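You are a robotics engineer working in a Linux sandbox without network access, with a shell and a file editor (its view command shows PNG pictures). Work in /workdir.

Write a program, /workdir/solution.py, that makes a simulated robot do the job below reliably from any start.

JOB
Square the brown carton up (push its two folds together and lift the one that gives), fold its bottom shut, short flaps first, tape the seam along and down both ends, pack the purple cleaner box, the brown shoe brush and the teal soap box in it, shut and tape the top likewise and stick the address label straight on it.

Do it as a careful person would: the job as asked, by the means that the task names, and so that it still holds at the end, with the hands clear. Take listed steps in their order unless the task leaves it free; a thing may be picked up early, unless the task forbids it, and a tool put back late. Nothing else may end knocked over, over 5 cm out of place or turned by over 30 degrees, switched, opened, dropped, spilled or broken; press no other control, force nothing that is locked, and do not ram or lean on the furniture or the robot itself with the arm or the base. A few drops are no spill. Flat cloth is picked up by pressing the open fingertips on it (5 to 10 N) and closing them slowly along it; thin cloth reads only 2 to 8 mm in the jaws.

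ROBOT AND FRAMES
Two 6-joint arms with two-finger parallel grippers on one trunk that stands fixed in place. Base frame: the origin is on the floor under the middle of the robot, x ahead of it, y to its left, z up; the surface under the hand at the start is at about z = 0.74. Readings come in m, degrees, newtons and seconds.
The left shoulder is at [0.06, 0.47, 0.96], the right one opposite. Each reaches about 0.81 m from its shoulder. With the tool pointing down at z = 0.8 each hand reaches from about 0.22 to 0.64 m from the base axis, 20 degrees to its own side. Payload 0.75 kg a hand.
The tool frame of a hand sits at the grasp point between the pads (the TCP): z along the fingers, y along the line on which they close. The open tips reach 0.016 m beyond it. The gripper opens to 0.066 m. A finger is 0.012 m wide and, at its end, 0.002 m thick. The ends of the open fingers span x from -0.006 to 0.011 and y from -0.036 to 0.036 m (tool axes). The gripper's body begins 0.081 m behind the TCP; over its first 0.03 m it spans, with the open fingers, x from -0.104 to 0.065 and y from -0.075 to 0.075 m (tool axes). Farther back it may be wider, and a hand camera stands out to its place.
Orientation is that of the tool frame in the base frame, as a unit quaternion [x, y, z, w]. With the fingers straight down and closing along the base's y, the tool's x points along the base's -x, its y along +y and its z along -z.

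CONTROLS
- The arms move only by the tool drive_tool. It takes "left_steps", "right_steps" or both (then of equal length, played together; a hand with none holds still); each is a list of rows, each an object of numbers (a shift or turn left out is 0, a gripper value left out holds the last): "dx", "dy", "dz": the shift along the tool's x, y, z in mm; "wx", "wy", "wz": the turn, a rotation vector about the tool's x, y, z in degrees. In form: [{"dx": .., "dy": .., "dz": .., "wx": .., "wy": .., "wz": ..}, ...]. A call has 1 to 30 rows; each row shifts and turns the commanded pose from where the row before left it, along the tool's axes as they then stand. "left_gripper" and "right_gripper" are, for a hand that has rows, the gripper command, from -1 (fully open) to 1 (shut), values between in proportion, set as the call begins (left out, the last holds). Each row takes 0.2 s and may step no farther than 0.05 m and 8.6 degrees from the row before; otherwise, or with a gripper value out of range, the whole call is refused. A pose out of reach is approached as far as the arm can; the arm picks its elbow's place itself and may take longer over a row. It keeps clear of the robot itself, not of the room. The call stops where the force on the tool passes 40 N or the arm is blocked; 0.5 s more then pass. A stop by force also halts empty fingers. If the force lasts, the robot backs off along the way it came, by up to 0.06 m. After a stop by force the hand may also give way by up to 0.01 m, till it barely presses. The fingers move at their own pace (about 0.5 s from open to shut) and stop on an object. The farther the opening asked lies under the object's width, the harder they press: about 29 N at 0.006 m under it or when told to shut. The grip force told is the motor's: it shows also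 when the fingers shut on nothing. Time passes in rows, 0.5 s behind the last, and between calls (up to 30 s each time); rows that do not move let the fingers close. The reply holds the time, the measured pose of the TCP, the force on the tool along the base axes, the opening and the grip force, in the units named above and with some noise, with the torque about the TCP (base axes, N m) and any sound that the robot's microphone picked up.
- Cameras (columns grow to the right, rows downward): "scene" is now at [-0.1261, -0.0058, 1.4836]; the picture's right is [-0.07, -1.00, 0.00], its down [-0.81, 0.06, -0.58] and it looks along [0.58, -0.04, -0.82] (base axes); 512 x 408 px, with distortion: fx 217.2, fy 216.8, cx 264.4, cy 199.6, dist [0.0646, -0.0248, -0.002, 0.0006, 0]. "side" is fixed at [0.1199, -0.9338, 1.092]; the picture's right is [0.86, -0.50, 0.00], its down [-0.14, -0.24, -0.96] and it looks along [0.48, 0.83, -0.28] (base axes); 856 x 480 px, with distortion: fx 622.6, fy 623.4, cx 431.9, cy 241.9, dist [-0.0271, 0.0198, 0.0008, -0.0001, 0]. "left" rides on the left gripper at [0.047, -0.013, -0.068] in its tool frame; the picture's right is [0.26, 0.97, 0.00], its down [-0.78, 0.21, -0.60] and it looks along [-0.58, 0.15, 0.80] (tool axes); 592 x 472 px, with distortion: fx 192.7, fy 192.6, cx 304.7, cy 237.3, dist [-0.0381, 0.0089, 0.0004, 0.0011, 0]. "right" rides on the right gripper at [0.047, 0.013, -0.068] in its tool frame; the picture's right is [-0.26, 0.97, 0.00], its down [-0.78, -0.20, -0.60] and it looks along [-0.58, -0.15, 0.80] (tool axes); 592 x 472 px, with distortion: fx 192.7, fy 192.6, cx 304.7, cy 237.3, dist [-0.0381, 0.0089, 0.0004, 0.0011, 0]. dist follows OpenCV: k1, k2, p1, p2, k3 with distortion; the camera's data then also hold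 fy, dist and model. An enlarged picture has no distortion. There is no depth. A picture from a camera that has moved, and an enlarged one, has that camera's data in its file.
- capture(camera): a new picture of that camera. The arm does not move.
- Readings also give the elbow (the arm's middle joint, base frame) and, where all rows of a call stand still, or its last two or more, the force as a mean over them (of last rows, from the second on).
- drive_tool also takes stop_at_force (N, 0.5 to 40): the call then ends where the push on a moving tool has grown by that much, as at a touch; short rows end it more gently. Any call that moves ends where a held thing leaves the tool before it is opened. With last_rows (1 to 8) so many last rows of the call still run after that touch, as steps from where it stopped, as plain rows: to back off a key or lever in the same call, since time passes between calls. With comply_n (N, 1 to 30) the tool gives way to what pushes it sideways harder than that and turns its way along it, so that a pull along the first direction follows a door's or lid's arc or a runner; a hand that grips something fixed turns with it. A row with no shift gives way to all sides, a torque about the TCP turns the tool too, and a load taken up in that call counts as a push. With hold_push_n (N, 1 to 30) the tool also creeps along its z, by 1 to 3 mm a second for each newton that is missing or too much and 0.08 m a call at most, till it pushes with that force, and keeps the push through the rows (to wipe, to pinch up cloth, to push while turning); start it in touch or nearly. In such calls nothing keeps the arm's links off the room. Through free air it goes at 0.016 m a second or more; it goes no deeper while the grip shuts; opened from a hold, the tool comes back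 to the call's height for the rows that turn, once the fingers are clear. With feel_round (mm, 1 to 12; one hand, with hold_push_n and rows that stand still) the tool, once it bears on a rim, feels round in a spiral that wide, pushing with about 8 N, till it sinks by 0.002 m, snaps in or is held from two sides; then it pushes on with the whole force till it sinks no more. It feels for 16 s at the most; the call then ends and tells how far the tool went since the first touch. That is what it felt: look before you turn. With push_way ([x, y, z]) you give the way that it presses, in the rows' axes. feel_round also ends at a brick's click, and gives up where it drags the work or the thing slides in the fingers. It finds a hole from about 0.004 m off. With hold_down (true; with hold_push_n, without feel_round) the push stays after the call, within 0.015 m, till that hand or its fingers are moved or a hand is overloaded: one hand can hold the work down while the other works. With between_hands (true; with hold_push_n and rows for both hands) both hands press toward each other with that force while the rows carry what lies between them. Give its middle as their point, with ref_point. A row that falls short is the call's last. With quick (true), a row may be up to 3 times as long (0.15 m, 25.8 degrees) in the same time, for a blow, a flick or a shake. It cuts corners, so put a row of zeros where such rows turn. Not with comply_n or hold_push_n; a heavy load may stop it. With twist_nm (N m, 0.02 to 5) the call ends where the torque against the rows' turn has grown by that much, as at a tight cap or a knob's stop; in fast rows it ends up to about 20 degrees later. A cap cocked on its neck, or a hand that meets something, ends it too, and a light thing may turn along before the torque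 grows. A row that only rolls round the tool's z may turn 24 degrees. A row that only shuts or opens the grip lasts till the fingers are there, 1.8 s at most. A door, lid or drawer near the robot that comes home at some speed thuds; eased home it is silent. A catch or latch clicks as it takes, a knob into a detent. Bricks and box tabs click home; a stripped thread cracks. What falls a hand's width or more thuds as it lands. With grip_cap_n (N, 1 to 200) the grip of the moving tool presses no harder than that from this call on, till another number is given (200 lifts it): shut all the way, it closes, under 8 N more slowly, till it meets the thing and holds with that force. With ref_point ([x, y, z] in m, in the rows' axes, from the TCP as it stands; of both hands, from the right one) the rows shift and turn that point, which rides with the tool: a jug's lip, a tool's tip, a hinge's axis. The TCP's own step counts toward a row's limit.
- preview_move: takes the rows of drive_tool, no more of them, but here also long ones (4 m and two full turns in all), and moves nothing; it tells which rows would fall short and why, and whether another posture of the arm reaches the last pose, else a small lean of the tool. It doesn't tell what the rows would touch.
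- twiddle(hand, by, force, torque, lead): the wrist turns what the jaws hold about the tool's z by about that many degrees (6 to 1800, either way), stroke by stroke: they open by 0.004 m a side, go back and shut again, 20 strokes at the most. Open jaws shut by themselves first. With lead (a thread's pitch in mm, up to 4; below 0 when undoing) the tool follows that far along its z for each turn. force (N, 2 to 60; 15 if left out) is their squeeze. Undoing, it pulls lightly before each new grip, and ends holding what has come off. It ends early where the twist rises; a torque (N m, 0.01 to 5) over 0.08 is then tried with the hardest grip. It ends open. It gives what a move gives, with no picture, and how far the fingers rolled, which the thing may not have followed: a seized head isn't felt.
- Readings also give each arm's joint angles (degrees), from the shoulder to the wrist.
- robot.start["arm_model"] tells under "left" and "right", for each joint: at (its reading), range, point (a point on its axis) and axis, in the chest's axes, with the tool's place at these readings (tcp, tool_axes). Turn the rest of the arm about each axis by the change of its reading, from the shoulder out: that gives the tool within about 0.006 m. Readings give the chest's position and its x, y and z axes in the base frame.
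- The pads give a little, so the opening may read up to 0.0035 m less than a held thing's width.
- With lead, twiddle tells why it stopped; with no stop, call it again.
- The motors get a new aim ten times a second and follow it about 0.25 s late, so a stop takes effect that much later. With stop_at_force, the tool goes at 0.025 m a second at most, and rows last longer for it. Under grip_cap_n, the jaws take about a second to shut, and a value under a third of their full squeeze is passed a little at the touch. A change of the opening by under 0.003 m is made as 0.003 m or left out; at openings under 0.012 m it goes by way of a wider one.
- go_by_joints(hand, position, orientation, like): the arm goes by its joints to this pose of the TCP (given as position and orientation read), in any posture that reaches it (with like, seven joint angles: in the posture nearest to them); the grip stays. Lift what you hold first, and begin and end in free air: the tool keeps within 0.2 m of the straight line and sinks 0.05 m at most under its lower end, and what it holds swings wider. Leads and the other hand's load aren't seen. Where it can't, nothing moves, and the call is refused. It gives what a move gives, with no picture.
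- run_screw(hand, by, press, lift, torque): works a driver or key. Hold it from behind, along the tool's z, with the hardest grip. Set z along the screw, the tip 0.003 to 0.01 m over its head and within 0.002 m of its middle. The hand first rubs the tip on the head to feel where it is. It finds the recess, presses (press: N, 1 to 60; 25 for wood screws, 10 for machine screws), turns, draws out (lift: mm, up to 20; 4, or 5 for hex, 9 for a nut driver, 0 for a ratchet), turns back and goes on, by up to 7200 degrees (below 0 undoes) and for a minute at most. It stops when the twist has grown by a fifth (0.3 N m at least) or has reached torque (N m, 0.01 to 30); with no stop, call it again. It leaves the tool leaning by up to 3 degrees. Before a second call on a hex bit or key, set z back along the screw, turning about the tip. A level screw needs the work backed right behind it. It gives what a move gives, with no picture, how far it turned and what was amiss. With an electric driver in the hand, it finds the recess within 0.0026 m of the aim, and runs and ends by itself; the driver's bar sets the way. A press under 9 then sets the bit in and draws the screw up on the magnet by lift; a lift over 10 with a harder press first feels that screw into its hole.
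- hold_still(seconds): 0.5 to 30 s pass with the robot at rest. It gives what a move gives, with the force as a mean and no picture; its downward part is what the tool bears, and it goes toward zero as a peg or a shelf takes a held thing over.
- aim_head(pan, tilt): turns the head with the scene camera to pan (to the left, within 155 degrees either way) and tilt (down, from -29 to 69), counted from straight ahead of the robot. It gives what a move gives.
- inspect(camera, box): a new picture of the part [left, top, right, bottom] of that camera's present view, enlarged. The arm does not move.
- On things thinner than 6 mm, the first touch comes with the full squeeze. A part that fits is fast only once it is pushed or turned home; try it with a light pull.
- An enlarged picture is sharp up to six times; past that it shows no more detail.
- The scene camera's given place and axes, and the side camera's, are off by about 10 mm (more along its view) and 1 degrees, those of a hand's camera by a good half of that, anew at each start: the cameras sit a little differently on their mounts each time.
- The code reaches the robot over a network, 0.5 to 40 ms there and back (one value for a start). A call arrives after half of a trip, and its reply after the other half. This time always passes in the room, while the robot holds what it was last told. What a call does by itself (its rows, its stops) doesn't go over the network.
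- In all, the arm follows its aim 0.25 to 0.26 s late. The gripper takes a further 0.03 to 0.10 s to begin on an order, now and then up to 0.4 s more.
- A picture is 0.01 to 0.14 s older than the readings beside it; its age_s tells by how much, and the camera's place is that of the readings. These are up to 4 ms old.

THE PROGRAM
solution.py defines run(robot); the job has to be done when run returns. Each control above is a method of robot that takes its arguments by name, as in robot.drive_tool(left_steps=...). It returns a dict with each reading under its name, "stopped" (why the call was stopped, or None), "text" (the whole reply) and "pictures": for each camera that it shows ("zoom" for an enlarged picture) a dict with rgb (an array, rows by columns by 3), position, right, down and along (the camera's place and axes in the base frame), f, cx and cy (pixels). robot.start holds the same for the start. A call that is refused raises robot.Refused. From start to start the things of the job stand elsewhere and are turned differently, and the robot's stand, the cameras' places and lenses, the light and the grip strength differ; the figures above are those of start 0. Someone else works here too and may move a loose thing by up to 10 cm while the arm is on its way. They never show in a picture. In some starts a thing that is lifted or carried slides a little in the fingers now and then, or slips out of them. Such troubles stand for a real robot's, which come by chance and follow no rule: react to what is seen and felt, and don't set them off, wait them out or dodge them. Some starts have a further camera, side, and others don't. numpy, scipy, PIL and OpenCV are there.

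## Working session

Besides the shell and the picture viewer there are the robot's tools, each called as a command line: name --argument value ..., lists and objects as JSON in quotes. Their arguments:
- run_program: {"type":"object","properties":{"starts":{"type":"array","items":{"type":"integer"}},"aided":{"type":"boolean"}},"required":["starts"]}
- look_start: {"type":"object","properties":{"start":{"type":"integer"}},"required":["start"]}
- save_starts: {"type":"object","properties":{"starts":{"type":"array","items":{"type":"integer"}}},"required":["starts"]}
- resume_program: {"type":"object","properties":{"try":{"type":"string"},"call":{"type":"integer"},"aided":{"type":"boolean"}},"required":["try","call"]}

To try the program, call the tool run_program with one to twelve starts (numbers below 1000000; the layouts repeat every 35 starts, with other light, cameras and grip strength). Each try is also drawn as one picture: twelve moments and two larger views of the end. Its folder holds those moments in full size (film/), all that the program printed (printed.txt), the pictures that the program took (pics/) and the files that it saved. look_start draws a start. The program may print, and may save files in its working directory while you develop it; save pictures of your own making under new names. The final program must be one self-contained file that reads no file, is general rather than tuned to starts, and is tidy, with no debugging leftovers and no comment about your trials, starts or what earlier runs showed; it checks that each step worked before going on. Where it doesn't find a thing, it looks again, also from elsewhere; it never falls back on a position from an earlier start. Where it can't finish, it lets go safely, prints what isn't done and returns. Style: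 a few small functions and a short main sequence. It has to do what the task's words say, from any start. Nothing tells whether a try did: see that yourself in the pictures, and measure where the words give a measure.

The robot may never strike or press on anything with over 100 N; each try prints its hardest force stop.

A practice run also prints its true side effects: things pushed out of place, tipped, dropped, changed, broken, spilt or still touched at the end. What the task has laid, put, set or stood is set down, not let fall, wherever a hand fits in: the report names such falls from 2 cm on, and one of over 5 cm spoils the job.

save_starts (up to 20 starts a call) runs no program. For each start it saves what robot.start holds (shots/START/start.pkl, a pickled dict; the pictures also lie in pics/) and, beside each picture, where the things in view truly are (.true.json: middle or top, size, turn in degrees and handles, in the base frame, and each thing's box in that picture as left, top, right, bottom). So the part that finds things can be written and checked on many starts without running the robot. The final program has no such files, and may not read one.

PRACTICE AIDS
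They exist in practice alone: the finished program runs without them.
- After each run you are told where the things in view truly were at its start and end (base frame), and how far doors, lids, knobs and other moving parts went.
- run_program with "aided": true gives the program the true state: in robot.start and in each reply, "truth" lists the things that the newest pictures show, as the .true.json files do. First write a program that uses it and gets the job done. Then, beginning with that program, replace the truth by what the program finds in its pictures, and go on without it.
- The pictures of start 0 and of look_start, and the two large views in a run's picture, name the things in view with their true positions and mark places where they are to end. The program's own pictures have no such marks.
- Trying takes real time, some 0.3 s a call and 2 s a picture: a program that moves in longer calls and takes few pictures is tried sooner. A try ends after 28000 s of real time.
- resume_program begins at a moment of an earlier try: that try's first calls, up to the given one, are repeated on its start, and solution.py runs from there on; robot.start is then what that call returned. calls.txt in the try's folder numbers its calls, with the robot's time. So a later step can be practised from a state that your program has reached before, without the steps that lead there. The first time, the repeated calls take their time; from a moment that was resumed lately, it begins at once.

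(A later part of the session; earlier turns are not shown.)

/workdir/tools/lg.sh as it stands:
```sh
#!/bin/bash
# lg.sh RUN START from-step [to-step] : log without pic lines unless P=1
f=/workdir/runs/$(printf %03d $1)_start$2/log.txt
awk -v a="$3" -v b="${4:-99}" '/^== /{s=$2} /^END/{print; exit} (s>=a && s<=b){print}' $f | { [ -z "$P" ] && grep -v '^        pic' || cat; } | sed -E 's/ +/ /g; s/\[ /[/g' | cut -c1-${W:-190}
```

run_program --starts '[5,6,13,22]' --aided true

```text
start 5: the program ran to its end; ended at 226 s after 169 calls; force stops 0; side effects: none; picture: runs/078_start5/film.png
truly, at the start (base frame, m): brown carton middle [0.474, -0.001, 0.742], turned -88.0 degrees; purple cleaner box middle [0.288, 0.168, 0.761], turned -93.0 degrees; brown carton inside top [0.434, -0.002, 0.818], turned -88.0 degrees; brown shoe brush middle [0.436, 0.203, 0.756], turned -80.0 degrees; teal soap box middle [0.297, 0.042, 0.754], turned -168.0 degrees; address label middle [0.595, 0.175, 0.815], turned -94.0 degrees; brown carton front bottom flap middle [0.39, -0.003, 0.742], turned to 0.0 degrees (shut 90.0, open 0.0); brown carton back bottom flap middle [0.394, -0.153, 0.751], turned to 0.0 degrees (shut 90.0, open 0.0); brown carton left bottom flap middle [0.393, 0.032, 0.748], turned to 0.0 degrees (shut 90.0, open 0.0); brown carton left wall middle [0.473, 0.034, 0.748], turned to 2.0 degrees (shut 90.0, open 0.0); brown carton back wall middle [0.478, -0.151, 0.751], turned to 178.0 degrees (shut 90.0, open 0.0); label feeder middle [0.633, 0.172, 0.777], turned -94.0 degrees; brown carton left top flap middle [0.553, 0.036, 0.748], turned to 0.0 degrees (shut 90.0, open 0.0); brown carton front top flap middle [0.557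, 0.001, 0.742], turned to 0.0 degrees (shut 90.0, open 0.0); brown carton back top flap middle [0.561, -0.149, 0.751], turned to 0.0 degrees (shut 90.0, open 0.0); folded teal t-shirt middle [0.428, 0.513, 0.771], turned -89.0 degrees
truly, at the end (base frame, m): brown carton middle [0.318, 0.024, 0.742], turned -90.0 degrees; purple cleaner box middle [0.48, 0.317, 0.761], turned 1.0 degrees; brown carton inside top [0.279, 0.024, 0.818], turned -90.0 degrees; brown shoe brush middle [0.274, 0.662, 0.756], turned 91.0 degrees; teal soap box middle [0.393, 0.695, 0.754], turned -179.0 degrees; address label middle [0.595, 0.175, 0.815], turned -94.0 degrees; brown carton left bottom flap middle [0.239, 0.128, 0.818], turned to -1.2 degrees (shut 90.0, open 0.0); brown carton left wall middle [0.318, 0.127, 0.818], turned to 83.2 degrees (shut 90.0, open 0.0); brown carton left top flap middle [0.398, 0.127, 0.818], turned to -0.0 degrees (shut 90.0, open 0.0); red tape gun middle [0.424, -0.369, 0.769], turned -7.0 degrees; brown carton back bottom flap middle [0.235, 0.006, 0.895], turned to -0.8 degrees (shut 90.0, open 0.0); brown carton back wall middle [0.318, 0.006, 0.894], turned to 96.8 degrees (shut 90.0, open 0.0); brown carton back top flap middle [0.402, 0.006, 0.894], turned to 0.0 degrees (shut 90.0, open 0.0); brown carton right wall middle [0.318, -0.097, 0.818], turned to 83.2 degrees (shut 90.0, open 0.0); brown carton right bottom flap middle [0.239, -0.097, 0.818], turned to 0.0 degrees (shut 90.0, open 0.0); brown carton right top flap middle [0.398, -0.097, 0.818], turned to -0.0 degrees (shut 90.0, open 0.0)
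truly, parts that move: brown carton front bottom flap turns from 90 (shut) to 0 (open) degrees: 0 at the start, 0 to 0.7 on the way, 0.7 at the end; brown carton back bottom flap turns from 90 (shut) to 0 (open) degrees: 0 at the start, -1.1 to 0 on the way, -0.8 at the end; brown carton left bottom flap turns from 90 (shut) to 0 (open) degrees: 0 at the start, -3.2 to 1.7 on the way, -1.2 at the end; brown carton left wall turns from 90 (shut) to 0 (open) degrees: 2 at the start, 2 to 135 on the way, 83.2 at the end; brown carton back wall turns from 90 (shut) to 0 (open) degrees: 178 at the start, 45 to 178 on the way, 96.8 at the end; brown carton left top flap turns from 90 (shut) to 0 (open) degrees: 0 at the start, 0 to 0 on the way, -0 at the end; brown carton front top flap turns from 90 (shut) to 0 (open) degrees: 0 at the start, 0 to 0 on the way, 0 at the end; brown carton back top flap turns from 90 (shut) to 0 (open) degrees: 0 at the start, 0 to 0 on the way, 0 at the end
stand_up: the jaws did not close on the thing
stand_up: a pose is out of reach
Not done: stand it on its top flaps; fold the short bottom flaps; turn it to the gun; shut

start 6: the program ran to its end; ended at 216 s after 166 calls; force stops 0; side effects: none; picture: runs/078_start6/film.png
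truly, at the start (base frame, m): brown carton middle [0.504, -0.121, 0.742], turned -90.0 degrees; purple cleaner box middle [0.422, 0.077, 0.761], turned 90.0 degrees; brown carton inside top [0.464, -0.121, 0.818], turned -90.0 degrees; brown shoe brush middle [0.489, 0.113, 0.756], turned -91.0 degrees; teal soap box middle [0.555, 0.101, 0.754], turned -94.0 degrees; address label middle [0.619, 0.082, 0.815], turned -90.0 degrees; brown carton back bottom flap middle [0.419, -0.271, 0.751], turned to 0.0 degrees (shut 90.0, open 0.0); brown carton front bottom flap middle [0.42, -0.121, 0.742], turned to 0.0 degrees (shut 90.0, open 0.0); brown carton left bottom flap middle [0.424, -0.086, 0.748], turned to 0.0 degrees (shut 90.0, open 0.0); brown carton right bottom flap middle [0.423, -0.306, 0.744], turned to -0.0 degrees (shut 90.0, open 0.0); brown carton back wall middle [0.503, -0.271, 0.751], turned to 178.0 degrees (shut 90.0, open 0.0); brown carton left wall middle [0.504, -0.086, 0.748], turned to 2.0 degrees (shut 90.0, open 0.0); brown carton right wall middle [0.503, -0.306, 0.744], turned to 2.0 degrees (shut 90.0, open 0.0); brown carton back top flap middle [0.587, -0.272, 0.751], turned to 0.0 degrees (shut 90.0, open 0.0); brown carton front top flap middle [0.588, -0.122, 0.742], turned to 0.0 degrees (shut 90.0, open 0.0); brown carton left top flap middle [0.584, -0.087, 0.748], turned to 0.0 degrees (shut 90.0, open 0.0)
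truly, at the end (base frame, m): brown carton middle [0.344, 0.005, 0.861], turned -92.0 degrees; purple cleaner box middle [0.444, 0.591, 0.761], turned -180.0 degrees; brown carton inside top [0.421, 0.002, 0.901], turned -92.0 degrees; brown shoe brush middle [0.423, 0.26, 0.756], turned -179.0 degrees; teal soap box middle [0.404, 0.671, 0.754], turned -1.0 degrees; address label middle [0.619, 0.082, 0.815], turned -90.0 degrees; brown carton left bottom flap middle [0.425, 0.114, 0.941], turned to -0.8 degrees (shut 90.0, open 0.0); brown carton left wall middle [0.425, 0.114, 0.861], turned to 89.8 degrees (shut 90.0, open 0.0); brown carton front bottom flap middle [0.344, 0.005, 0.945], turned to 0.2 degrees (shut 90.0, open 0.0); brown carton right bottom flap middle [0.417, -0.11, 0.941], turned to -0.5 degrees (shut 90.0, open 0.0); brown carton left top flap middle [0.425, 0.114, 0.782], turned to -0.0 degrees (shut 90.0, open 0.0); brown carton right wall middle [0.417, -0.11, 0.861], turned to 89.8 degrees (shut 90.0, open 0.0); brown carton back bottom flap middle [0.498, -0.001, 0.945], turned to 0.0 degrees (shut 90.0, open 0.0); brown carton front top flap middle [0.344, 0.005, 0.778], turned to 0.3 degrees (shut 90.0, open 0.0); brown carton right top flap middle [0.417, -0.11, 0.782], turned to -0.0 degrees (shut 90.0, open 0.0); folded teal t-shirt middle [0.528, 0.413, 0.771], turned -89.0 degrees
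truly, parts that move: brown carton back bottom flap turns from 90 (shut) to 0 (open) degrees: 0 at the start, 0 to 0 on the way, 0 at the end; brown carton front bottom flap turns from 90 (shut) to 0 (open) degrees: 0 at the start, 0 to 0.2 on the way, 0.2 at the end; brown carton left bottom flap turns from 90 (shut) to 0 (open) degrees: 0 at the start, -7.4 to 0 on the way, -0.8 at the end; brown carton right bottom flap turns from 90 (shut) to 0 (open) degrees: -0 at the start, -8.8 to -0 on the way, -0.5 at the end; brown carton back wall turns from 90 (shut) to 0 (open) degrees: 178 at the start, 45 to 178 on the way, 90.2 at the end; brown carton left wall turns from 90 (shut) to 0 (open) degrees: 2 at the start, 2 to 135 on the way, 89.8 at the end; brown carton right wall turns from 90 (shut) to 0 (open) degrees: 2 at the start, 2 to 135 on the way, 89.8 at the end; brown carton back top flap turns from 90 (shut) to 0 (open) degrees: 0 at the start, 0 to 0.1 on the way, 0.1 at the end
stand_up: a pose is out of reach
stand_up: the carton is not to be seen
Not done: stand it on its top flaps; fold the short bottom flaps; turn it to the gun; shut

start 13: the program ran to its end; ended at 662 s after 531 calls; force stops 1, the hardest at 40 N; side effects: none; picture: runs/078_start13/film.png
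truly, at the start (base frame, m): brown carton middle [0.43, -0.141, 0.742], turned -74.0 degrees; purple cleaner box middle [0.335, 0.04, 0.761], turned -155.0 degrees; brown carton inside top [0.392, -0.151, 0.818], turned -74.0 degrees; brown shoe brush middle [0.345, 0.166, 0.756], turned 56.0 degrees; teal soap box middle [0.446, 0.072, 0.754], turned -89.0 degrees; address label middle [0.555, 0.068, 0.815], turned -73.0 degrees; brown carton left bottom flap middle [0.343, -0.128, 0.748], turned to 0.0 degrees (shut 90.0, open 0.0); brown carton front bottom flap middle [0.349, -0.163, 0.742], turned to 0.0 degrees (shut 90.0, open 0.0); brown carton left wall middle [0.42, -0.107, 0.748], turned to 2.0 degrees (shut 90.0, open 0.0); brown carton back bottom flap middle [0.39, -0.308, 0.751], turned to 0.0 degrees (shut 90.0, open 0.0); brown carton back wall middle [0.47, -0.285, 0.751], turned to 178.0 degrees (shut 90.0, open 0.0); brown carton left top flap middle [0.497, -0.085, 0.748], turned to 0.0 degrees (shut 90.0, open 0.0); brown carton front top flap middle [0.511, -0.118, 0.742], turned to 0.0 degrees (shut 90.0, open 0.0); brown carton right bottom flap middle [0.403, -0.34, 0.744], turned to -0.0 degrees (shut 90.0, open 0.0); brown carton back top flap middle [0.551, -0.262, 0.751], turned to 0.0 degrees (shut 90.0, open 0.0); brown carton right top flap middle [0.557, -0.297, 0.744], turned to -0.0 degrees (shut 90.0, open 0.0)
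truly, at the end (base frame, m): brown carton middle [0.337, -0.101, 0.787], turned 165.0 degrees; purple cleaner box middle [0.336, -0.069, 0.768], turned 169.0 degrees; brown carton inside top [0.357, -0.027, 0.748], turned 165.0 degrees; brown shoe brush middle [0.309, 0.001, 0.764], turned 162.0 degrees; teal soap box middle [0.415, -0.025, 0.761], turned -18.0 degrees; address label middle [0.555, 0.068, 0.815], turned -73.0 degrees; brown carton back top flap middle [0.367, 0.019, 0.856], turned to 52.7 degrees (shut 90.0, open 0.0); folded teal t-shirt middle [0.429, 0.413, 0.771], turned -89.0 degrees; brown carton front top flap middle [0.345, -0.071, 0.856], turned to 52.4 degrees (shut 90.0, open 0.0); brown carton right top flap middle [0.285, -0.006, 0.831], turned to 87.7 degrees (shut 90.0, open 0.0); folded teal t-shirt middle [0.431, 0.417, 0.75], turned -91.0 degrees; brown carton back wall middle [0.375, 0.048, 0.787], turned to 90.8 degrees (shut 90.0, open 0.0); brown carton right wall middle [0.248, 0.003, 0.787], turned to 89.2 degrees (shut 90.0, open 0.0); brown carton left top flap middle [0.427, -0.046, 0.831], turned to 87.7 degrees (shut 90.0, open 0.0); brown carton right bottom flap middle [0.285, -0.006, 0.745], turned to 89.7 degrees (shut 90.0, open 0.0); brown carton back bottom flap middle [0.365, 0.011, 0.742], turned to 90.0 degrees (shut 90.0, open 0.0)
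truly, parts that move: brown carton left bottom flap turns from 90 (shut) to 0 (open) degrees: 0 at the start, -9.6 to 158.5 on the way, 89.7 at the end; brown carton front bottom flap turns from 90 (shut) to 0 (open) degrees: 0 at the start, -1.1 to 90.5 on the way, 90 at the end; brown carton left wall turns from 90 (shut) to 0 (open) degrees: 2 at the start, 2 to 135 on the way, 89.2 at the end; brown carton back bottom flap turns from 90 (shut) to 0 (open) degrees: 0 at the start, -1.5 to 90.5 on the way, 90 at the end; brown carton back wall turns from 90 (shut) to 0 (open) degrees: 178 at the start, 45 to 178 on the way, 90.8 at the end; brown carton left top flap turns from 90 (shut) to 0 (open) degrees: 0 at the start, 0 to 117.8 on the way, 87.7 at the end; brown carton front top flap turns from 90 (shut) to 0 (open) degrees: 0 at the start, -87.9 to 90.3 on the way, 52.4 at the end; brown carton right bottom flap turns from 90 (shut) to 0 (open) degrees: -0 at the start, -10 to 158.3 on the way, 89.7 at the end
seal_bottom: the long flaps do not shut
pack: the soap box is not to be seen
seal_top: the tape gun does not sit right in the hand
While letting go: the tape gun does not sit right in the hand
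seal_top: stopped in row 7 (right hand): the force on the tool passed its limit at 40 N (t
While letting go: the right arm does not reach
Not done: shut and tape the top; stick the label on

start 22: the program ran to its end; ended at 470 s after 387 calls; force stops 0; side effects: none; picture: runs/078_start22/film.png
truly, at the start (base frame, m): brown carton middle [0.418, -0.253, 0.742], turned -94.0 degrees; purple cleaner box middle [0.32, -0.041, 0.761], turned -96.0 degrees; brown carton inside top [0.379, -0.251, 0.818], turned -94.0 degrees; brown shoe brush middle [0.452, -0.056, 0.756], turned -54.0 degrees; teal soap box middle [0.448, 0.081, 0.754], turned 78.0 degrees; address label middle [0.545, 0.013, 0.815], turned -89.0 degrees; brown carton back wall middle [0.408, -0.403, 0.751], turned to 178.0 degrees (shut 90.0, open 0.0); brown carton back bottom flap middle [0.325, -0.397, 0.751], turned to 0.0 degrees (shut 90.0, open 0.0); brown carton back top flap middle [0.492, -0.409, 0.751], turned to 0.0 degrees (shut 90.0, open 0.0); brown carton front bottom flap middle [0.335, -0.248, 0.742], turned to 0.0 degrees (shut 90.0, open 0.0); brown carton left wall middle [0.421, -0.218, 0.748], turned to 2.0 degrees (shut 90.0, open 0.0); brown carton left bottom flap middle [0.341, -0.213, 0.748], turned to 0.0 degrees (shut 90.0, open 0.0); brown carton front top flap middle [0.502, -0.259, 0.742], turned to 0.0 degrees (shut 90.0, open 0.0); brown carton left top flap middle [0.5, -0.224, 0.748], turned to 0.0 degrees (shut 90.0, open 0.0); folded teal t-shirt middle [0.428, 0.313, 0.771], turned -89.0 degrees; folded teal t-shirt middle [0.431, 0.317, 0.75], turned -91.0 degrees
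truly, at the end (base frame, m): brown carton middle [0.328, -0.14, 0.787], turned 162.0 degrees; purple cleaner box middle [0.337, -0.097, 0.768], turned -19.0 degrees; brown carton inside top [0.352, -0.067, 0.748], turned 162.0 degrees; brown shoe brush middle [0.552, 0.519, 0.756], turned -91.0 degrees; teal soap box middle [0.289, 0.528, 0.754], turned 89.0 degrees; address label middle [0.545, 0.013, 0.815], turned -89.0 degrees; brown carton front top flap middle [0.318, -0.168, 0.858], turned to -49.8 degrees (shut 90.0, open 0.0); folded teal t-shirt middle [0.428, 0.313, 0.771], turned -89.0 degrees; brown carton back top flap middle [0.379, 0.035, 0.859], turned to -47.9 degrees (shut 90.0, open 0.0); folded teal t-shirt middle [0.431, 0.317, 0.75], turned -91.0 degrees; brown carton right top flap middle [0.242, -0.031, 0.867], turned to 0.0 degrees (shut 90.0, open 0.0); brown carton left top flap middle [0.455, -0.101, 0.867], turned to -0.0 degrees (shut 90.0, open 0.0); brown carton back wall middle [0.37, 0.008, 0.787], turned to 92.5 degrees (shut 90.0, open 0.0); brown carton front bottom flap middle [0.34, -0.104, 0.742], turned to 90.3 degrees (shut 90.0, open 0.0); brown carton right wall middle [0.243, -0.031, 0.787], turned to 87.5 degrees (shut 90.0, open 0.0); brown carton left wall middle [0.455, -0.101, 0.787], turned to 87.5 degrees (shut 90.0, open 0.0)
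truly, parts that move: brown carton back wall turns from 90 (shut) to 0 (open) degrees: 178 at the start, 45 to 178 on the way, 92.5 at the end; brown carton back bottom flap turns from 90 (shut) to 0 (open) degrees: 0 at the start, -1.7 to 90.5 on the way, 90.3 at the end; brown carton back top flap turns from 90 (shut) to 0 (open) degrees: 0 at the start, -86.7 to 2.7 on the way, -47.9 at the end; brown carton front bottom flap turns from 90 (shut) to 0 (open) degrees: 0 at the start, -0.6 to 90.5 on the way, 90.3 at the end; brown carton left wall turns from 90 (shut) to 0 (open) degrees: 2 at the start, 2 to 135 on the way, 87.5 at the end; brown carton left bottom flap turns from 90 (shut) to 0 (open) degrees: 0 at the start, -10.8 to 159 on the way, 90 at the end; brown carton front top flap turns from 90 (shut) to 0 (open) degrees: 0 at the start, -90 to 4.6 on the way, -49.8 at the end; brown carton left top flap turns from 90 (shut) to 0 (open) degrees: 0 at the start, 0 to 0 on the way, -0 at the end
seal_bottom: the long flaps do not shut
pack: the shoe brush is not to be seen
pack: the shoe brush is not to be seen
Not done: pack the shoe brush; pack the soap box; fold the short top flaps; shut and tape
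```

```bash
cd /workdir/tools; ./lg.sh 78 5 2 3 | tail -42 | grep -v let_go | cut -c1-250; ./lg.sh 78 6 3 3 | grep -v let_go | head -16; grep -h "out of reach" ../runs/078_start[56]/log.txt | grep -o "out of reach, .*" | cut -c45-300
```

```text
 132 158.7 square_up:9 d2 L[-1 -1 2] w0 F13 R[2 -2 -1] w66 F13 
 133 159.6 square_up:10 d2 L[0 1 -2] w0 F13 R[-1 -1 -1] w66 F11 
 134 163.0 square_up:11 d14 L[1 5 -1] w0 F14 R[1 -7 -2] w66 F11 
 135 169.5 square_up:15 d30 L[1 -15 -7] w0 F9 R[1 -33 37] w66 F13 
 136 171.1 square_up:15 d5 L[1 -1 2] w0 F9 R[3 1 14] w66 F20 
 137 183.6 square_up:16 h0 
 138 186.7 square_up:17 d13 R[0 2 0] w66 F13 
 find pic54 square_up:19 carton (0.345 0.035 -88) shear90 err[-4 -2 0] | c[0.349 0.037 0.819] yaw-87.8 uz-0.00 vz-0.00 th92 0.1s
== 3 stand_up after call 139 t=186.7 real 189
 140 188.2 stand_up:7 d4 L[0 1 -2] w0 F8 R[1 -1 0] w66 F9 
 141 192.4 stand_up:8 d18 L[-2 -1 -1] w40 F7 R[0 -2 -1] w40 F5 
 find pic55 stand_up:8 carton (0.345 0.032 -89) shear92 err[-4 -3 0] | c[0.349 0.037 0.819] yaw-87.8 uz0.00 vz-0.00 th92 0.1s
 143 194.1 stand_up:9 d5 L[0 0 -1] w40 F6 R[-2 -3 1] w40 F7 
 144 194.8 stand_up:9 d1 R[-1 -2 -4] w40 F13 
 145 195.6 stand_up:9 d1 L[0 0 -1] w40 F12 R[1 0 -3] w40 F6 
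 146 197.3 stand_up:10 d6 L[-1 1 0] w40 F11 R[2 1 -1] w40 F12 
 147 198.2 stand_up:10 d1 R[0 1 -1] w40 F6 
 148 198.9 stand_up:10 d1 R[0 1 -2] w40 F14 
 149 200.2 stand_up:11 d3 L[1 2 -1] w8 F10 R[2 -2 -2] w5 F8 
!! stand_up: the jaws did not close on the thing
 155 209.6 stand_up:7 d2 L[-1 1 -3] w23 F8 R[2 1 -4] w20 F7 
 156 212.1 stand_up:8 d9 L[0 -1 -4] w40 F5 R[-2 -2 -4] w40 F12 
 find pic56 stand_up:8 carton (0.317 0.029 -91) shear79 err[-2 0 0] | c[0.318 0.015 0.818] yaw-90.0 uz0.00 vz0.00 th83 0.2s
 158 213.4 stand_up:8 d3 L[1 0 -5] w40 F11 R[-2 -1 -1] w40 F14 
 find pic57 stand_up:8 carton (0.317 0.028 -91) shear80 err[-2 0 0] | c[0.318 0.015 0.818] yaw-90.0 uz0.00 vz0.00 th83 0.1s
 160 215.1 stand_up:9 d5 L[-1 -1 -2] w40 F7 R[2 1 1] w40 F6 
 161 215.8 stand_up:9 d1 L[0 1 -2] w40 F13 R[1 0 -2] w40 F6 
 162 216.6 stand_up:9 d1 L[0 2 -1] w40 F7 R[0 0 -2] w40 F10 
 163 217.7 stand_up:10 d6 L[-19 3 20] w40 F5 R[-28 0 25] w40 F6 out of reach, approached as far as the arm can: row 3 (row 3: the arm would meet the robot's body; short by 0.007 m and 0.0 de
!! stand_up: a pose is out of reach
!! Not done: stand it on its top flaps; fold the short bottom flaps; turn it to the gun; shut
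END 169 225.8 c[0.318 0.015 0.818] yaw-90.0 uz0.00 vz-0.00 th83 
== 3 stand_up after call 137 t=175.2 real 178
 138 176.7 stand_up:7 d4 L[0 2 1] w0 F8 R[1 -3 0] w66 F8 
 139 181.2 stand_up:8 d20 L[-1 0 -1] w40 F5 R[1 -1 -1] w40 F13 
 find pic56 stand_up:8 carton (0.443 -0.089 -88) shear90 err[0 3 0] | c[0.443 -0.092 0.819] yaw-89.0 uz0.00 vz0.00 th92 0.1s
 141 182.8 stand_up:9 d5 L[-2 1 0] w40 F5 R[-1 0 -1] w40 F5 
 142 184.6 stand_up:10 d6 L[1 1 -1] w40 F11 R[2 -2 -1] w40 F11 
 143 185.3 stand_up:10 d1 R[1 0 -1] w40 F7 
 144 186.7 stand_up:11 d3 L[6 4 0] w4 F13 R[5 -5 -1] w4 F9 
 145 190.4 stand_up:15 d15 L[4 6 -1] w3 F28 R[4 -8 -3] w3 F29 
 146 191.1 stand_up:15 d1 L[4 6 -2] w3 F23 R[3 -5 -3] w3 F11 
 147 191.8 stand_up:15 d1 L[4 5 -3] w4 F26 R[3 -4 -1] w4 F15 
 148 193.5 stand_up:16 d6 L[2 3 6] w4 F24 R[3 -4 2] w4 F27 
 149 195.5 stand_up:18 d3 L[5 9 6] w40 F10 R[-6 9 4] w40 F28 out of reach, approached as far as the arm can: row 1 (row 1: the arm can't take that pose from this posture; short by 0.0 m and 
!! stand_up: a pose is out of reach
 155 204.3 stand_up:7 d2 L[1 0 -4] w55 F7 R[0 1 -5] w55 F7 
 156 207.1 stand_up:8 d11 L[-1 0 -3] w40 F12 R[-1 0 -3] w40 F6 
an: row 3 (row 3: the arm would meet the robot's body; short by 0.007 m and 0.0 degrees) 
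an: row 1 (row 1: the arm can't take that pose from this posture; short by 0.0 m and 6.0 degrees) 
```

```bash
cd /workdir && wc -l src/*.py && cat src/a_base.py src/b_robot.py
```

```text
  111 src/a_base.py
  309 src/b_robot.py
  118 src/c_view.py
  193 src/d_things.py
  170 src/e_eyes.py
   59 src/f_calibrate.py
   98 src/g_job.py
  142 src/h_goods.py
  122 src/i_erect.py
  204 src/j_fold.py
  162 src/k_tape.py
   65 src/l_label.py
   63 src/m_main.py
 1816 total
"""Erects, tapes, packs, closes and labels the brown carton with two arms.

Lengths are in metres, angles in degrees, places in the base frame. A pose is (position, rotation matrix).
Everything is found by fitting silhouettes of known shapes to the colours in the head camera's pictures.
"""
import copy
import itertools
import math
import re
from contextlib import suppress
from dataclasses import dataclass, replace

import cv2
import numpy as np
from scipy.optimize import least_squares
from scipy.spatial.transform import Rotation

TABLE = 0.74
UP = np.array([0.0, 0.0, 1.0])
LEFT, RIGHT = "left", "right"
SIDE = {LEFT: 1, RIGHT: -1}


class Failed(Exception):
    """A step could not be done."""


class Stopped(Failed):
    """A move ended because the hand pushed too hard."""


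class GaveUp(Exception):
    """A step failed again and again."""


# ------------------------------------------------------------------ geometry

def vec(*values):
    return np.array(values, float)


def sin(angle):
    return math.sin(math.radians(angle))


def cos(angle):
    return math.cos(math.radians(angle))


def unit(v):
    return np.asarray(v, float) / np.linalg.norm(v)


def wrap(angle, period=360):
    return (angle + period / 2) % period - period / 2


def turn(rotvec):
    return cv2.Rodrigues(np.radians(np.asarray(rotvec, float)))[0]


def turn_of(R):
    return Rotation.from_matrix(R).as_rotvec(degrees=True)


def rot_x(a):
    return np.array([[1, 0, 0], [0, cos(a), -sin(a)], [0, sin(a), cos(a)]])


def rot_y(a):
    return np.array([[cos(a), 0, sin(a)], [0, 1, 0], [-sin(a), 0, cos(a)]])


def rot_z(a):
    return np.array([[cos(a), -sin(a), 0], [sin(a), cos(a), 0], [0, 0, 1]])


def heading(yaw):
    """The level direction at this yaw and the one to its left."""
    return vec(cos(yaw), sin(yaw), 0), vec(-sin(yaw), cos(yaw), 0)


def tilted(toward, angle):
    """Straight down, tilted toward a level direction."""
    return toward * sin(angle) - UP * cos(angle)


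def frame(z, x):
    """The tool orientation with fingers along z and its x axis nearest to x."""
    z = unit(z)
    x = unit(x - (x @ z) * z)
    return np.column_stack([x, np.cross(z, x), z])


def blend(a, b, part):
    return a[0] + (b[0] - a[0]) * part, a[1] @ turn(turn_of(a[1].T @ b[1]) * part)


def shifted(pose, by):
    return pose[0] + by, pose[1]


def cuboid(xs, ys, zs):
    return np.array(list(itertools.product(xs, ys, zs)), float)


CORNERS = cuboid((-1, 1), (-1, 1), (-1, 1))


def cylinder(x, y, radius, zs):
    return np.array([(x + radius * cos(a), y + radius * sin(a), z) for z in zs for a in range(0, 360, 12)])


# ------------------------------------------------------------------ the arms

SHOULDER = {LEFT: vec(.06, .47, .96), RIGHT: vec(.06, -.47, .96)}
UPPER_ARM, FOREARM, HAND, KINK = .3059, .3, .2, 11.2
LIMITS = np.array([(-175, 175), (-104, 70), (2, 178), (-175, 175), (-105, 126), (-175, 175)])
PLAY = vec(.22, .75, .42, .31, .36, .3)     # friction keeps each joint this far behind its aim
STIFFNESS = vec(250, 265, 227, 25, 37, 25)  # N m per radian
FINGERTIP, OPEN = vec(.003, 0, .016), .066
DOWN = np.diag([-1.0, 1.0, -1.0])
REST = {LEFT: (vec(.28, .50, 1.05), DOWN), RIGHT: (vec(.28, -.55, 1.05), DOWN)}
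READY = {LEFT: (vec(.28, .28, 1.04), DOWN), RIGHT: (vec(.28, -.36, 1.04), DOWN)}


def forward(hand, q):
    s = -SIDE[hand]
    upper, fore = rot_z(s * q[0]) @ rot_y(q[1] + KINK), rot_z(s * q[0]) @ rot_y(q[1] + q[2])
    R = fore @ rot_z(s * q[3]) @ rot_y(q[4]) @ rot_z(s * q[5])
    return SHOULDER[hand] + upper[:, 2] * UPPER_ARM + fore[:, 2] * FOREARM + R[:, 2] * HAND, R


def place_of(hand, q, point):
    p, R = forward(hand, q)
    return p + R @ point


def to_wrist(hand, pose):
    return pose[0] - pose[1][:, 2] * HAND - SHOULDER[hand]


def inverse(hand, pose, near=None, flipped=False):
    """The joint angles for a pose, or None out of reach. Near, if given, decides on the wrist's posture."""
    d, s = to_wrist(hand, pose), -SIDE[hand]
    span = np.linalg.norm(d)
    if not .1 < span < UPPER_ARM + FOREARM - .002:
        return None
    pan, dip = np.degrees([math.atan2(d[1], d[0]), math.acos(d[2] / span)])
    upper = dip - math.degrees(math.acos((UPPER_ARM ** 2 + span ** 2 - FOREARM ** 2) / (2 * UPPER_ARM * span)))
    fore = dip + math.degrees(math.acos((FOREARM ** 2 + span ** 2 - UPPER_ARM ** 2) / (2 * FOREARM * span)))
    M = (rot_z(pan) @ rot_y(fore)).T @ pose[1]
    wrist = np.degrees([s * math.atan2(M[1, 2], M[0, 2]), math.acos(np.clip(M[2, 2], -1, 1)),
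                        s * math.atan2(M[2, 1], -M[2, 0])])
    q = vec(s * pan, upper - KINK, fore - upper + KINK, *wrist)
    postures = q, wrap(q * vec(1, 1, 1, 1, -1, 1) + vec(0, 0, 0, 180, 0, 180))
    if near is None:
        return postures[flipped]
    return min((near + wrap(k - near) for k in postures), key=lambda k: np.abs(k - near).sum())


def room(q):
    """How far the joints are from their ends."""
    return -99.0 if q is None else float(np.minimum(q - LIMITS[:, 0], LIMITS[:, 1] - q).min())


def off_platform(pose):
    """How much nearer the hand could come to the robot's own platform."""
    x, _, z = pose[0] - pose[1][:, 2] * .12
    return math.hypot(max(x - .17, 0), max(z - .83, 0)) - .09


def reachable(hand, pose):
    """Whether the arm gets there with room to spare."""
    q = inverse(hand, pose)
    return off_platform(pose) > 0 and room(q) > 5 and q[4] > 15 and np.linalg.norm(to_wrist(hand, pose)) < .594


def spare_reach(hand, pose):
    """Roughly how much farther the arm could go before it is stretched or a joint is at its end."""
    return min(.6 - np.linalg.norm(to_wrist(hand, pose)), room(inverse(hand, pose)) / 400)


def by_tip(point, R):
    return point - R @ FINGERTIP, R


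def leaning(hand, pose, span=.588):
    """The pose, with the wrist leant toward the shoulder about the fingertips as far as the reach calls for."""
    tip = pose[0] + pose[1] @ FINGERTIP
    for _ in range(50):
        d = to_wrist(hand, pose)
        if np.linalg.norm(d) < span:
            break
        pose = by_tip(tip, turn(unit(np.cross(pose[1][:, 2], d))) @ pose[1])
    return pose


def rolled_within(hand, pose, least, most):
    """The pose, turned about the fingers no more than it takes to keep the last joint between these angles."""
    q, middle = inverse(hand, pose), (least + most) / 2
    return pose if q is None else forward(hand, np.r_[q[:5], np.clip(middle + wrap(q[5] - middle), least, most)])


def raised(waypoint, by):
    """A waypoint that much higher, or shifted by that vector; the hands lean if they have to."""
    return {hand: leaning(hand, shifted(pose, by if np.ndim(by) else UP * by)) for hand, pose in waypoint.items()}


def backed(waypoint, by):
    """A waypoint drawn back along the fingers."""
    return {hand: leaning(hand, shifted(pose, -pose[1][:, 2] * by)) for hand, pose in waypoint.items()}


def pushing(waypoint, force, point=FINGERTIP):
    """The waypoint at which the soft joints make the hands push with this force at this point of the tool."""
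    def beyond(hand, pose):
        q = inverse(hand, pose)
        if q is None:
            return pose
        levers = np.degrees([place_of(hand, q + nudge, point) - place_of(hand, q, point) for nudge in np.eye(6)])
        return forward(hand, q + np.degrees(levers @ force / STIFFNESS))

    return {hand: beyond(hand, pose) for hand, pose in waypoint.items()}


def rows_between(a, b, step, angle):
    distance, rotation = np.linalg.norm(b[0] - a[0]), np.linalg.norm(turn_of(a[1].T @ b[1]))
    return max(1, math.ceil(max(distance / step, rotation / angle) - 1e-6))


class Arm:
    """Where one arm is meant to be, and what is known of its errors."""

    def __init__(self, hand, reply):
        self.hand = hand
        self.offset = np.zeros(6)           # true joint angles minus those read
        self.flipped = False                # whether the wrist is to bend upward
        self.start_from(reply)

    def reading(self, reply):
        return np.delete(reply[f"{self.hand}_joint angles"], 2)

    def start_from(self, reply):
        self.joints = self.reading(reply) + self.offset
        self.way, self.bias = np.zeros(6), np.zeros(6)
        self.command = self.aim(self.joints)

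    def aim(self, q):
        """The command that brings the arm to these joint angles in spite of its weight and friction."""
        upper, fore = sin(q[1] + KINK), sin(q[1] + q[2])
        hand = fore * cos(q[4]) + cos(q[1] + q[2]) * cos(q[3]) * sin(q[4])
        sag = vec(0, 1.17 * upper + .68 * fore + .16 * hand, .32 * fore + .13 * hand, 0, 0, 0)
        play = PLAY + vec(0, .39 * abs(sag[1]), 0, 0, 0, 0)
        return forward(self.hand, q - self.offset + self.bias + play * self.way - sag)

    def aims(self, path):
        """The commands for a path of joint angles; the first one only takes up the play."""
        commands = []
        for q in path:
            self.way = np.where(np.abs(q - self.joints) > .02, np.sign(q - self.joints), self.way)
            commands += [self.aim(q)] if commands else [self.aim(self.joints), self.aim(q)]
            self.joints = q
        return commands

    def correct(self, error):
        """Pushes on the joints that fell short, and turns gently back those that went too far."""
        back = (error * self.way <= 0) & (np.abs(error) > .15)
        self.bias = np.clip(self.bias + np.where(back, .3, 1) * error, -3, 3)
        self.way = np.where(back, .5 * np.sign(error), self.way)

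    def row(self, pose):
        p, R = self.command
        self.command = pose
        step = np.r_[R.T @ (pose[0] - p) * 1000, turn_of(R.T @ pose[1])]
        return dict(zip(("dx", "dy", "dz", "wx", "wy", "wz"), step.tolist()))


class Rig:
    """Moves the hands to true poses. A waypoint is a dict with a pose for one hand or for each."""

    def __init__(self, robot):
        self.robot, self.reply, self.heard = robot, robot.start, []
        self.arms = {hand: Arm(hand, robot.start) for hand in SIDE}
        self.taken = {}                     # the least width of what each hand took last

    def joints(self, hand):
        return self.arms[hand].reading(self.reply) + self.arms[hand].offset

    def pose(self, hand):
        return forward(hand, self.joints(hand))

    def goal(self, hand):
        return forward(hand, self.arms[hand].joints)

    def goals(self):
        return {hand: self.goal(hand) for hand in SIDE}

    def lag(self, hand):
        """How far something keeps the hand from its goal."""
        return np.linalg.norm(self.pose(hand)[0] - self.goal(hand)[0])

    def width(self, hand):
        return self.reply[f"{hand}_gripper_width"]

    def holds(self):
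        return any(self.width(hand) > least for hand, least in self.taken.items())

    def wait(self, seconds):
        self.reply = self.robot.hold_still(seconds=seconds)

    def grip(self, widths):
        """Sets the opening of the jaws; 0 shuts them."""
        self.play({hand: [self.arms[hand].command] * 3 for hand in widths}, widths)

    def take(self, hands, least, most):
        """Shuts the jaws and checks that they hold something of about the right width."""
        self.grip(dict.fromkeys(hands, 0))
        self.taken = dict.fromkeys(hands, least)
        if not all(least < self.width(hand) < most for hand in hands):
            raise Failed("the jaws did not close on the thing")

    def move(self, *waypoints, step=.04, jaws=None, settle=False):
        """Moves along straight lines, by this step at most in each row."""
        paths = {hand: [self.arms[hand].joints] for waypoint in waypoints for hand in waypoint}
        for waypoint in waypoints:
            starts = {hand: forward(hand, path[-1]) for hand, path in paths.items()}
            rows = max(rows_between(starts[hand], pose, step, 7.5) for hand, pose in waypoint.items())
            for row, (hand, path) in itertools.product(range(rows), paths.items()):
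                q = inverse(hand, blend(starts[hand], waypoint.get(hand, starts[hand]), (row + 1) / rows), path[-1])
                if room(q) < 1:
                    raise Failed(f"the {hand} arm does not reach")
                path.append(q)
        self.follow(paths, jaws, settle)

    def swing(self, waypoint, point=np.zeros(3), jaws=None, settle=False):
        """Turns the wrist joints evenly to a pose, while a point in the tool's frame goes straight there."""
        ends = {hand: inverse(hand, pose, flipped=self.arms[hand].flipped) for hand, pose in waypoint.items()}
        for hand, q in ends.items():
            if room(q) < 1:
                raise Failed(f"the {hand} arm does not reach")
            self.arms[hand].bias *= .5
        rows = max(max(math.ceil(np.abs(q - self.arms[hand].joints).max() / 7),
                       rows_between(self.goal(hand), waypoint[hand], .04, 7.5)) for hand, q in ends.items())
        self.follow({hand: straightened(hand, np.linspace(self.arms[hand].joints, q, rows + 1), point)
                     for hand, q in ends.items()}, jaws, settle)

    def touch(self, waypoint):
        """Lowers the hands in small steps till they are held up; returns how far above these poses that is."""
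        def heights():
            return {hand: self.pose(hand)[0][2] - pose[0][2] for hand, pose in waypoint.items()}

        self.move(raised(waypoint, .008), step=.015)
        free = waypoint
        for height in np.arange(.004, -.021, -.004):
            before = heights()
            self.move(raised(free, height))
            now = heights()
            free = {hand: free[hand] for hand in free if now[hand] < max(before[hand] - .0015, height + .002)}
            if not free:
                return now
        raise Failed("the fingertips feel nothing")

    def follow(self, paths, jaws, settle):
        self.play({hand: self.arms[hand].aims(path[1:]) for hand, path in paths.items()}, jaws)
        for hand in paths:                  # the arm may have flipped its wrist on the way
            q = inverse(hand, self.goal(hand), self.joints(hand))
            self.arms[hand].joints = self.arms[hand].joints if q is None else q
        for _ in range(2 if settle else 0):
            off = [hand for hand in paths if self.lag(hand) > .002]
            for arm in map(self.arms.get, off):
                arm.correct(arm.joints - self.joints(arm.hand))
            if off:
                self.play({hand: [self.arms[hand].aim(self.arms[hand].joints)] for hand in off})

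    def play(self, commands, jaws=None):
        """Sends commanded poses as rows, in as many calls as they need."""
        jaws = jaws or {}
        count = max(map(len, commands.values()))
        commands = {hand: [self.arms[hand].command] * count for hand in jaws} | commands
        rows, last = [], {hand: self.arms[hand].command for hand in commands}
        for poses in zip(*commands.values()):
            poses = dict(zip(commands, poses))
            parts = max(rows_between(last[hand], pose, .049, 8.5) for hand, pose in poses.items())
            rows += [{h: blend(last[h], pose, (i + 1) / parts) for h, pose in poses.items()} for i in range(parts)]
            last = poses
        grippers = {f"{hand}_gripper": 1 - 2 * min(width / OPEN, 1) for hand, width in jaws.items()}
        for first in range(0, len(rows), 30):
            steps = {f"{h}_steps": [self.arms[h].row(row[h]) for row in rows[first:first + 30]] for h in commands}
            self.reply = self.robot.drive_tool(**steps, **grippers)
            self.heard += re.findall(r"\b(rip|snap)\b", self.reply["text"])
            trouble = self.reply["stopped"] or "out of reach" in self.reply["text"] and "a pose is out of reach"
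            if trouble:
                for hand in commands:
                    self.arms[hand].start_from(self.reply)
                raise (Stopped if "force" in trouble else Failed)(trouble)

    def jump(self, hand, pose, flipped=False):
        """Goes by the joints through free air; this also clears any drift of the commanded pose."""
        arm = self.arms[hand]
        q, arm.flipped = inverse(hand, pose, flipped=flipped), flipped
        p, R = forward(hand, q - arm.offset)
        self.reply = self.robot.go_by_joints(hand=hand, position=p.tolist(), like=np.insert(q, 2, 0).tolist(),
                                             orientation=Rotation.from_matrix(R).as_quat().tolist())
        arm.start_from(self.reply)
        if self.reply["stopped"]:
            raise Failed(self.reply["stopped"])
        arm.joints, arm.command = q, (p, R)


def straightened(hand, path, point):
    """A path of joint angles, with shoulder and elbow set so that a point in the tool's frame goes straight."""
    line = np.linspace(place_of(hand, path[0], point), place_of(hand, path[-1], point), len(path))
    for q, target in zip(path[1:-1], line[1:-1]):
        for _ in range(3):
            here = place_of(hand, q, point)
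            J = np.column_stack([place_of(hand, q + nudge, point) - here for nudge in np.eye(6)[:3]])
            q[:3] += np.linalg.solve(J.T @ J + 2e-7 * np.eye(3), J.T @ (target - here))
            q[2] = max(q[2], KINK + 15)
    return path
```

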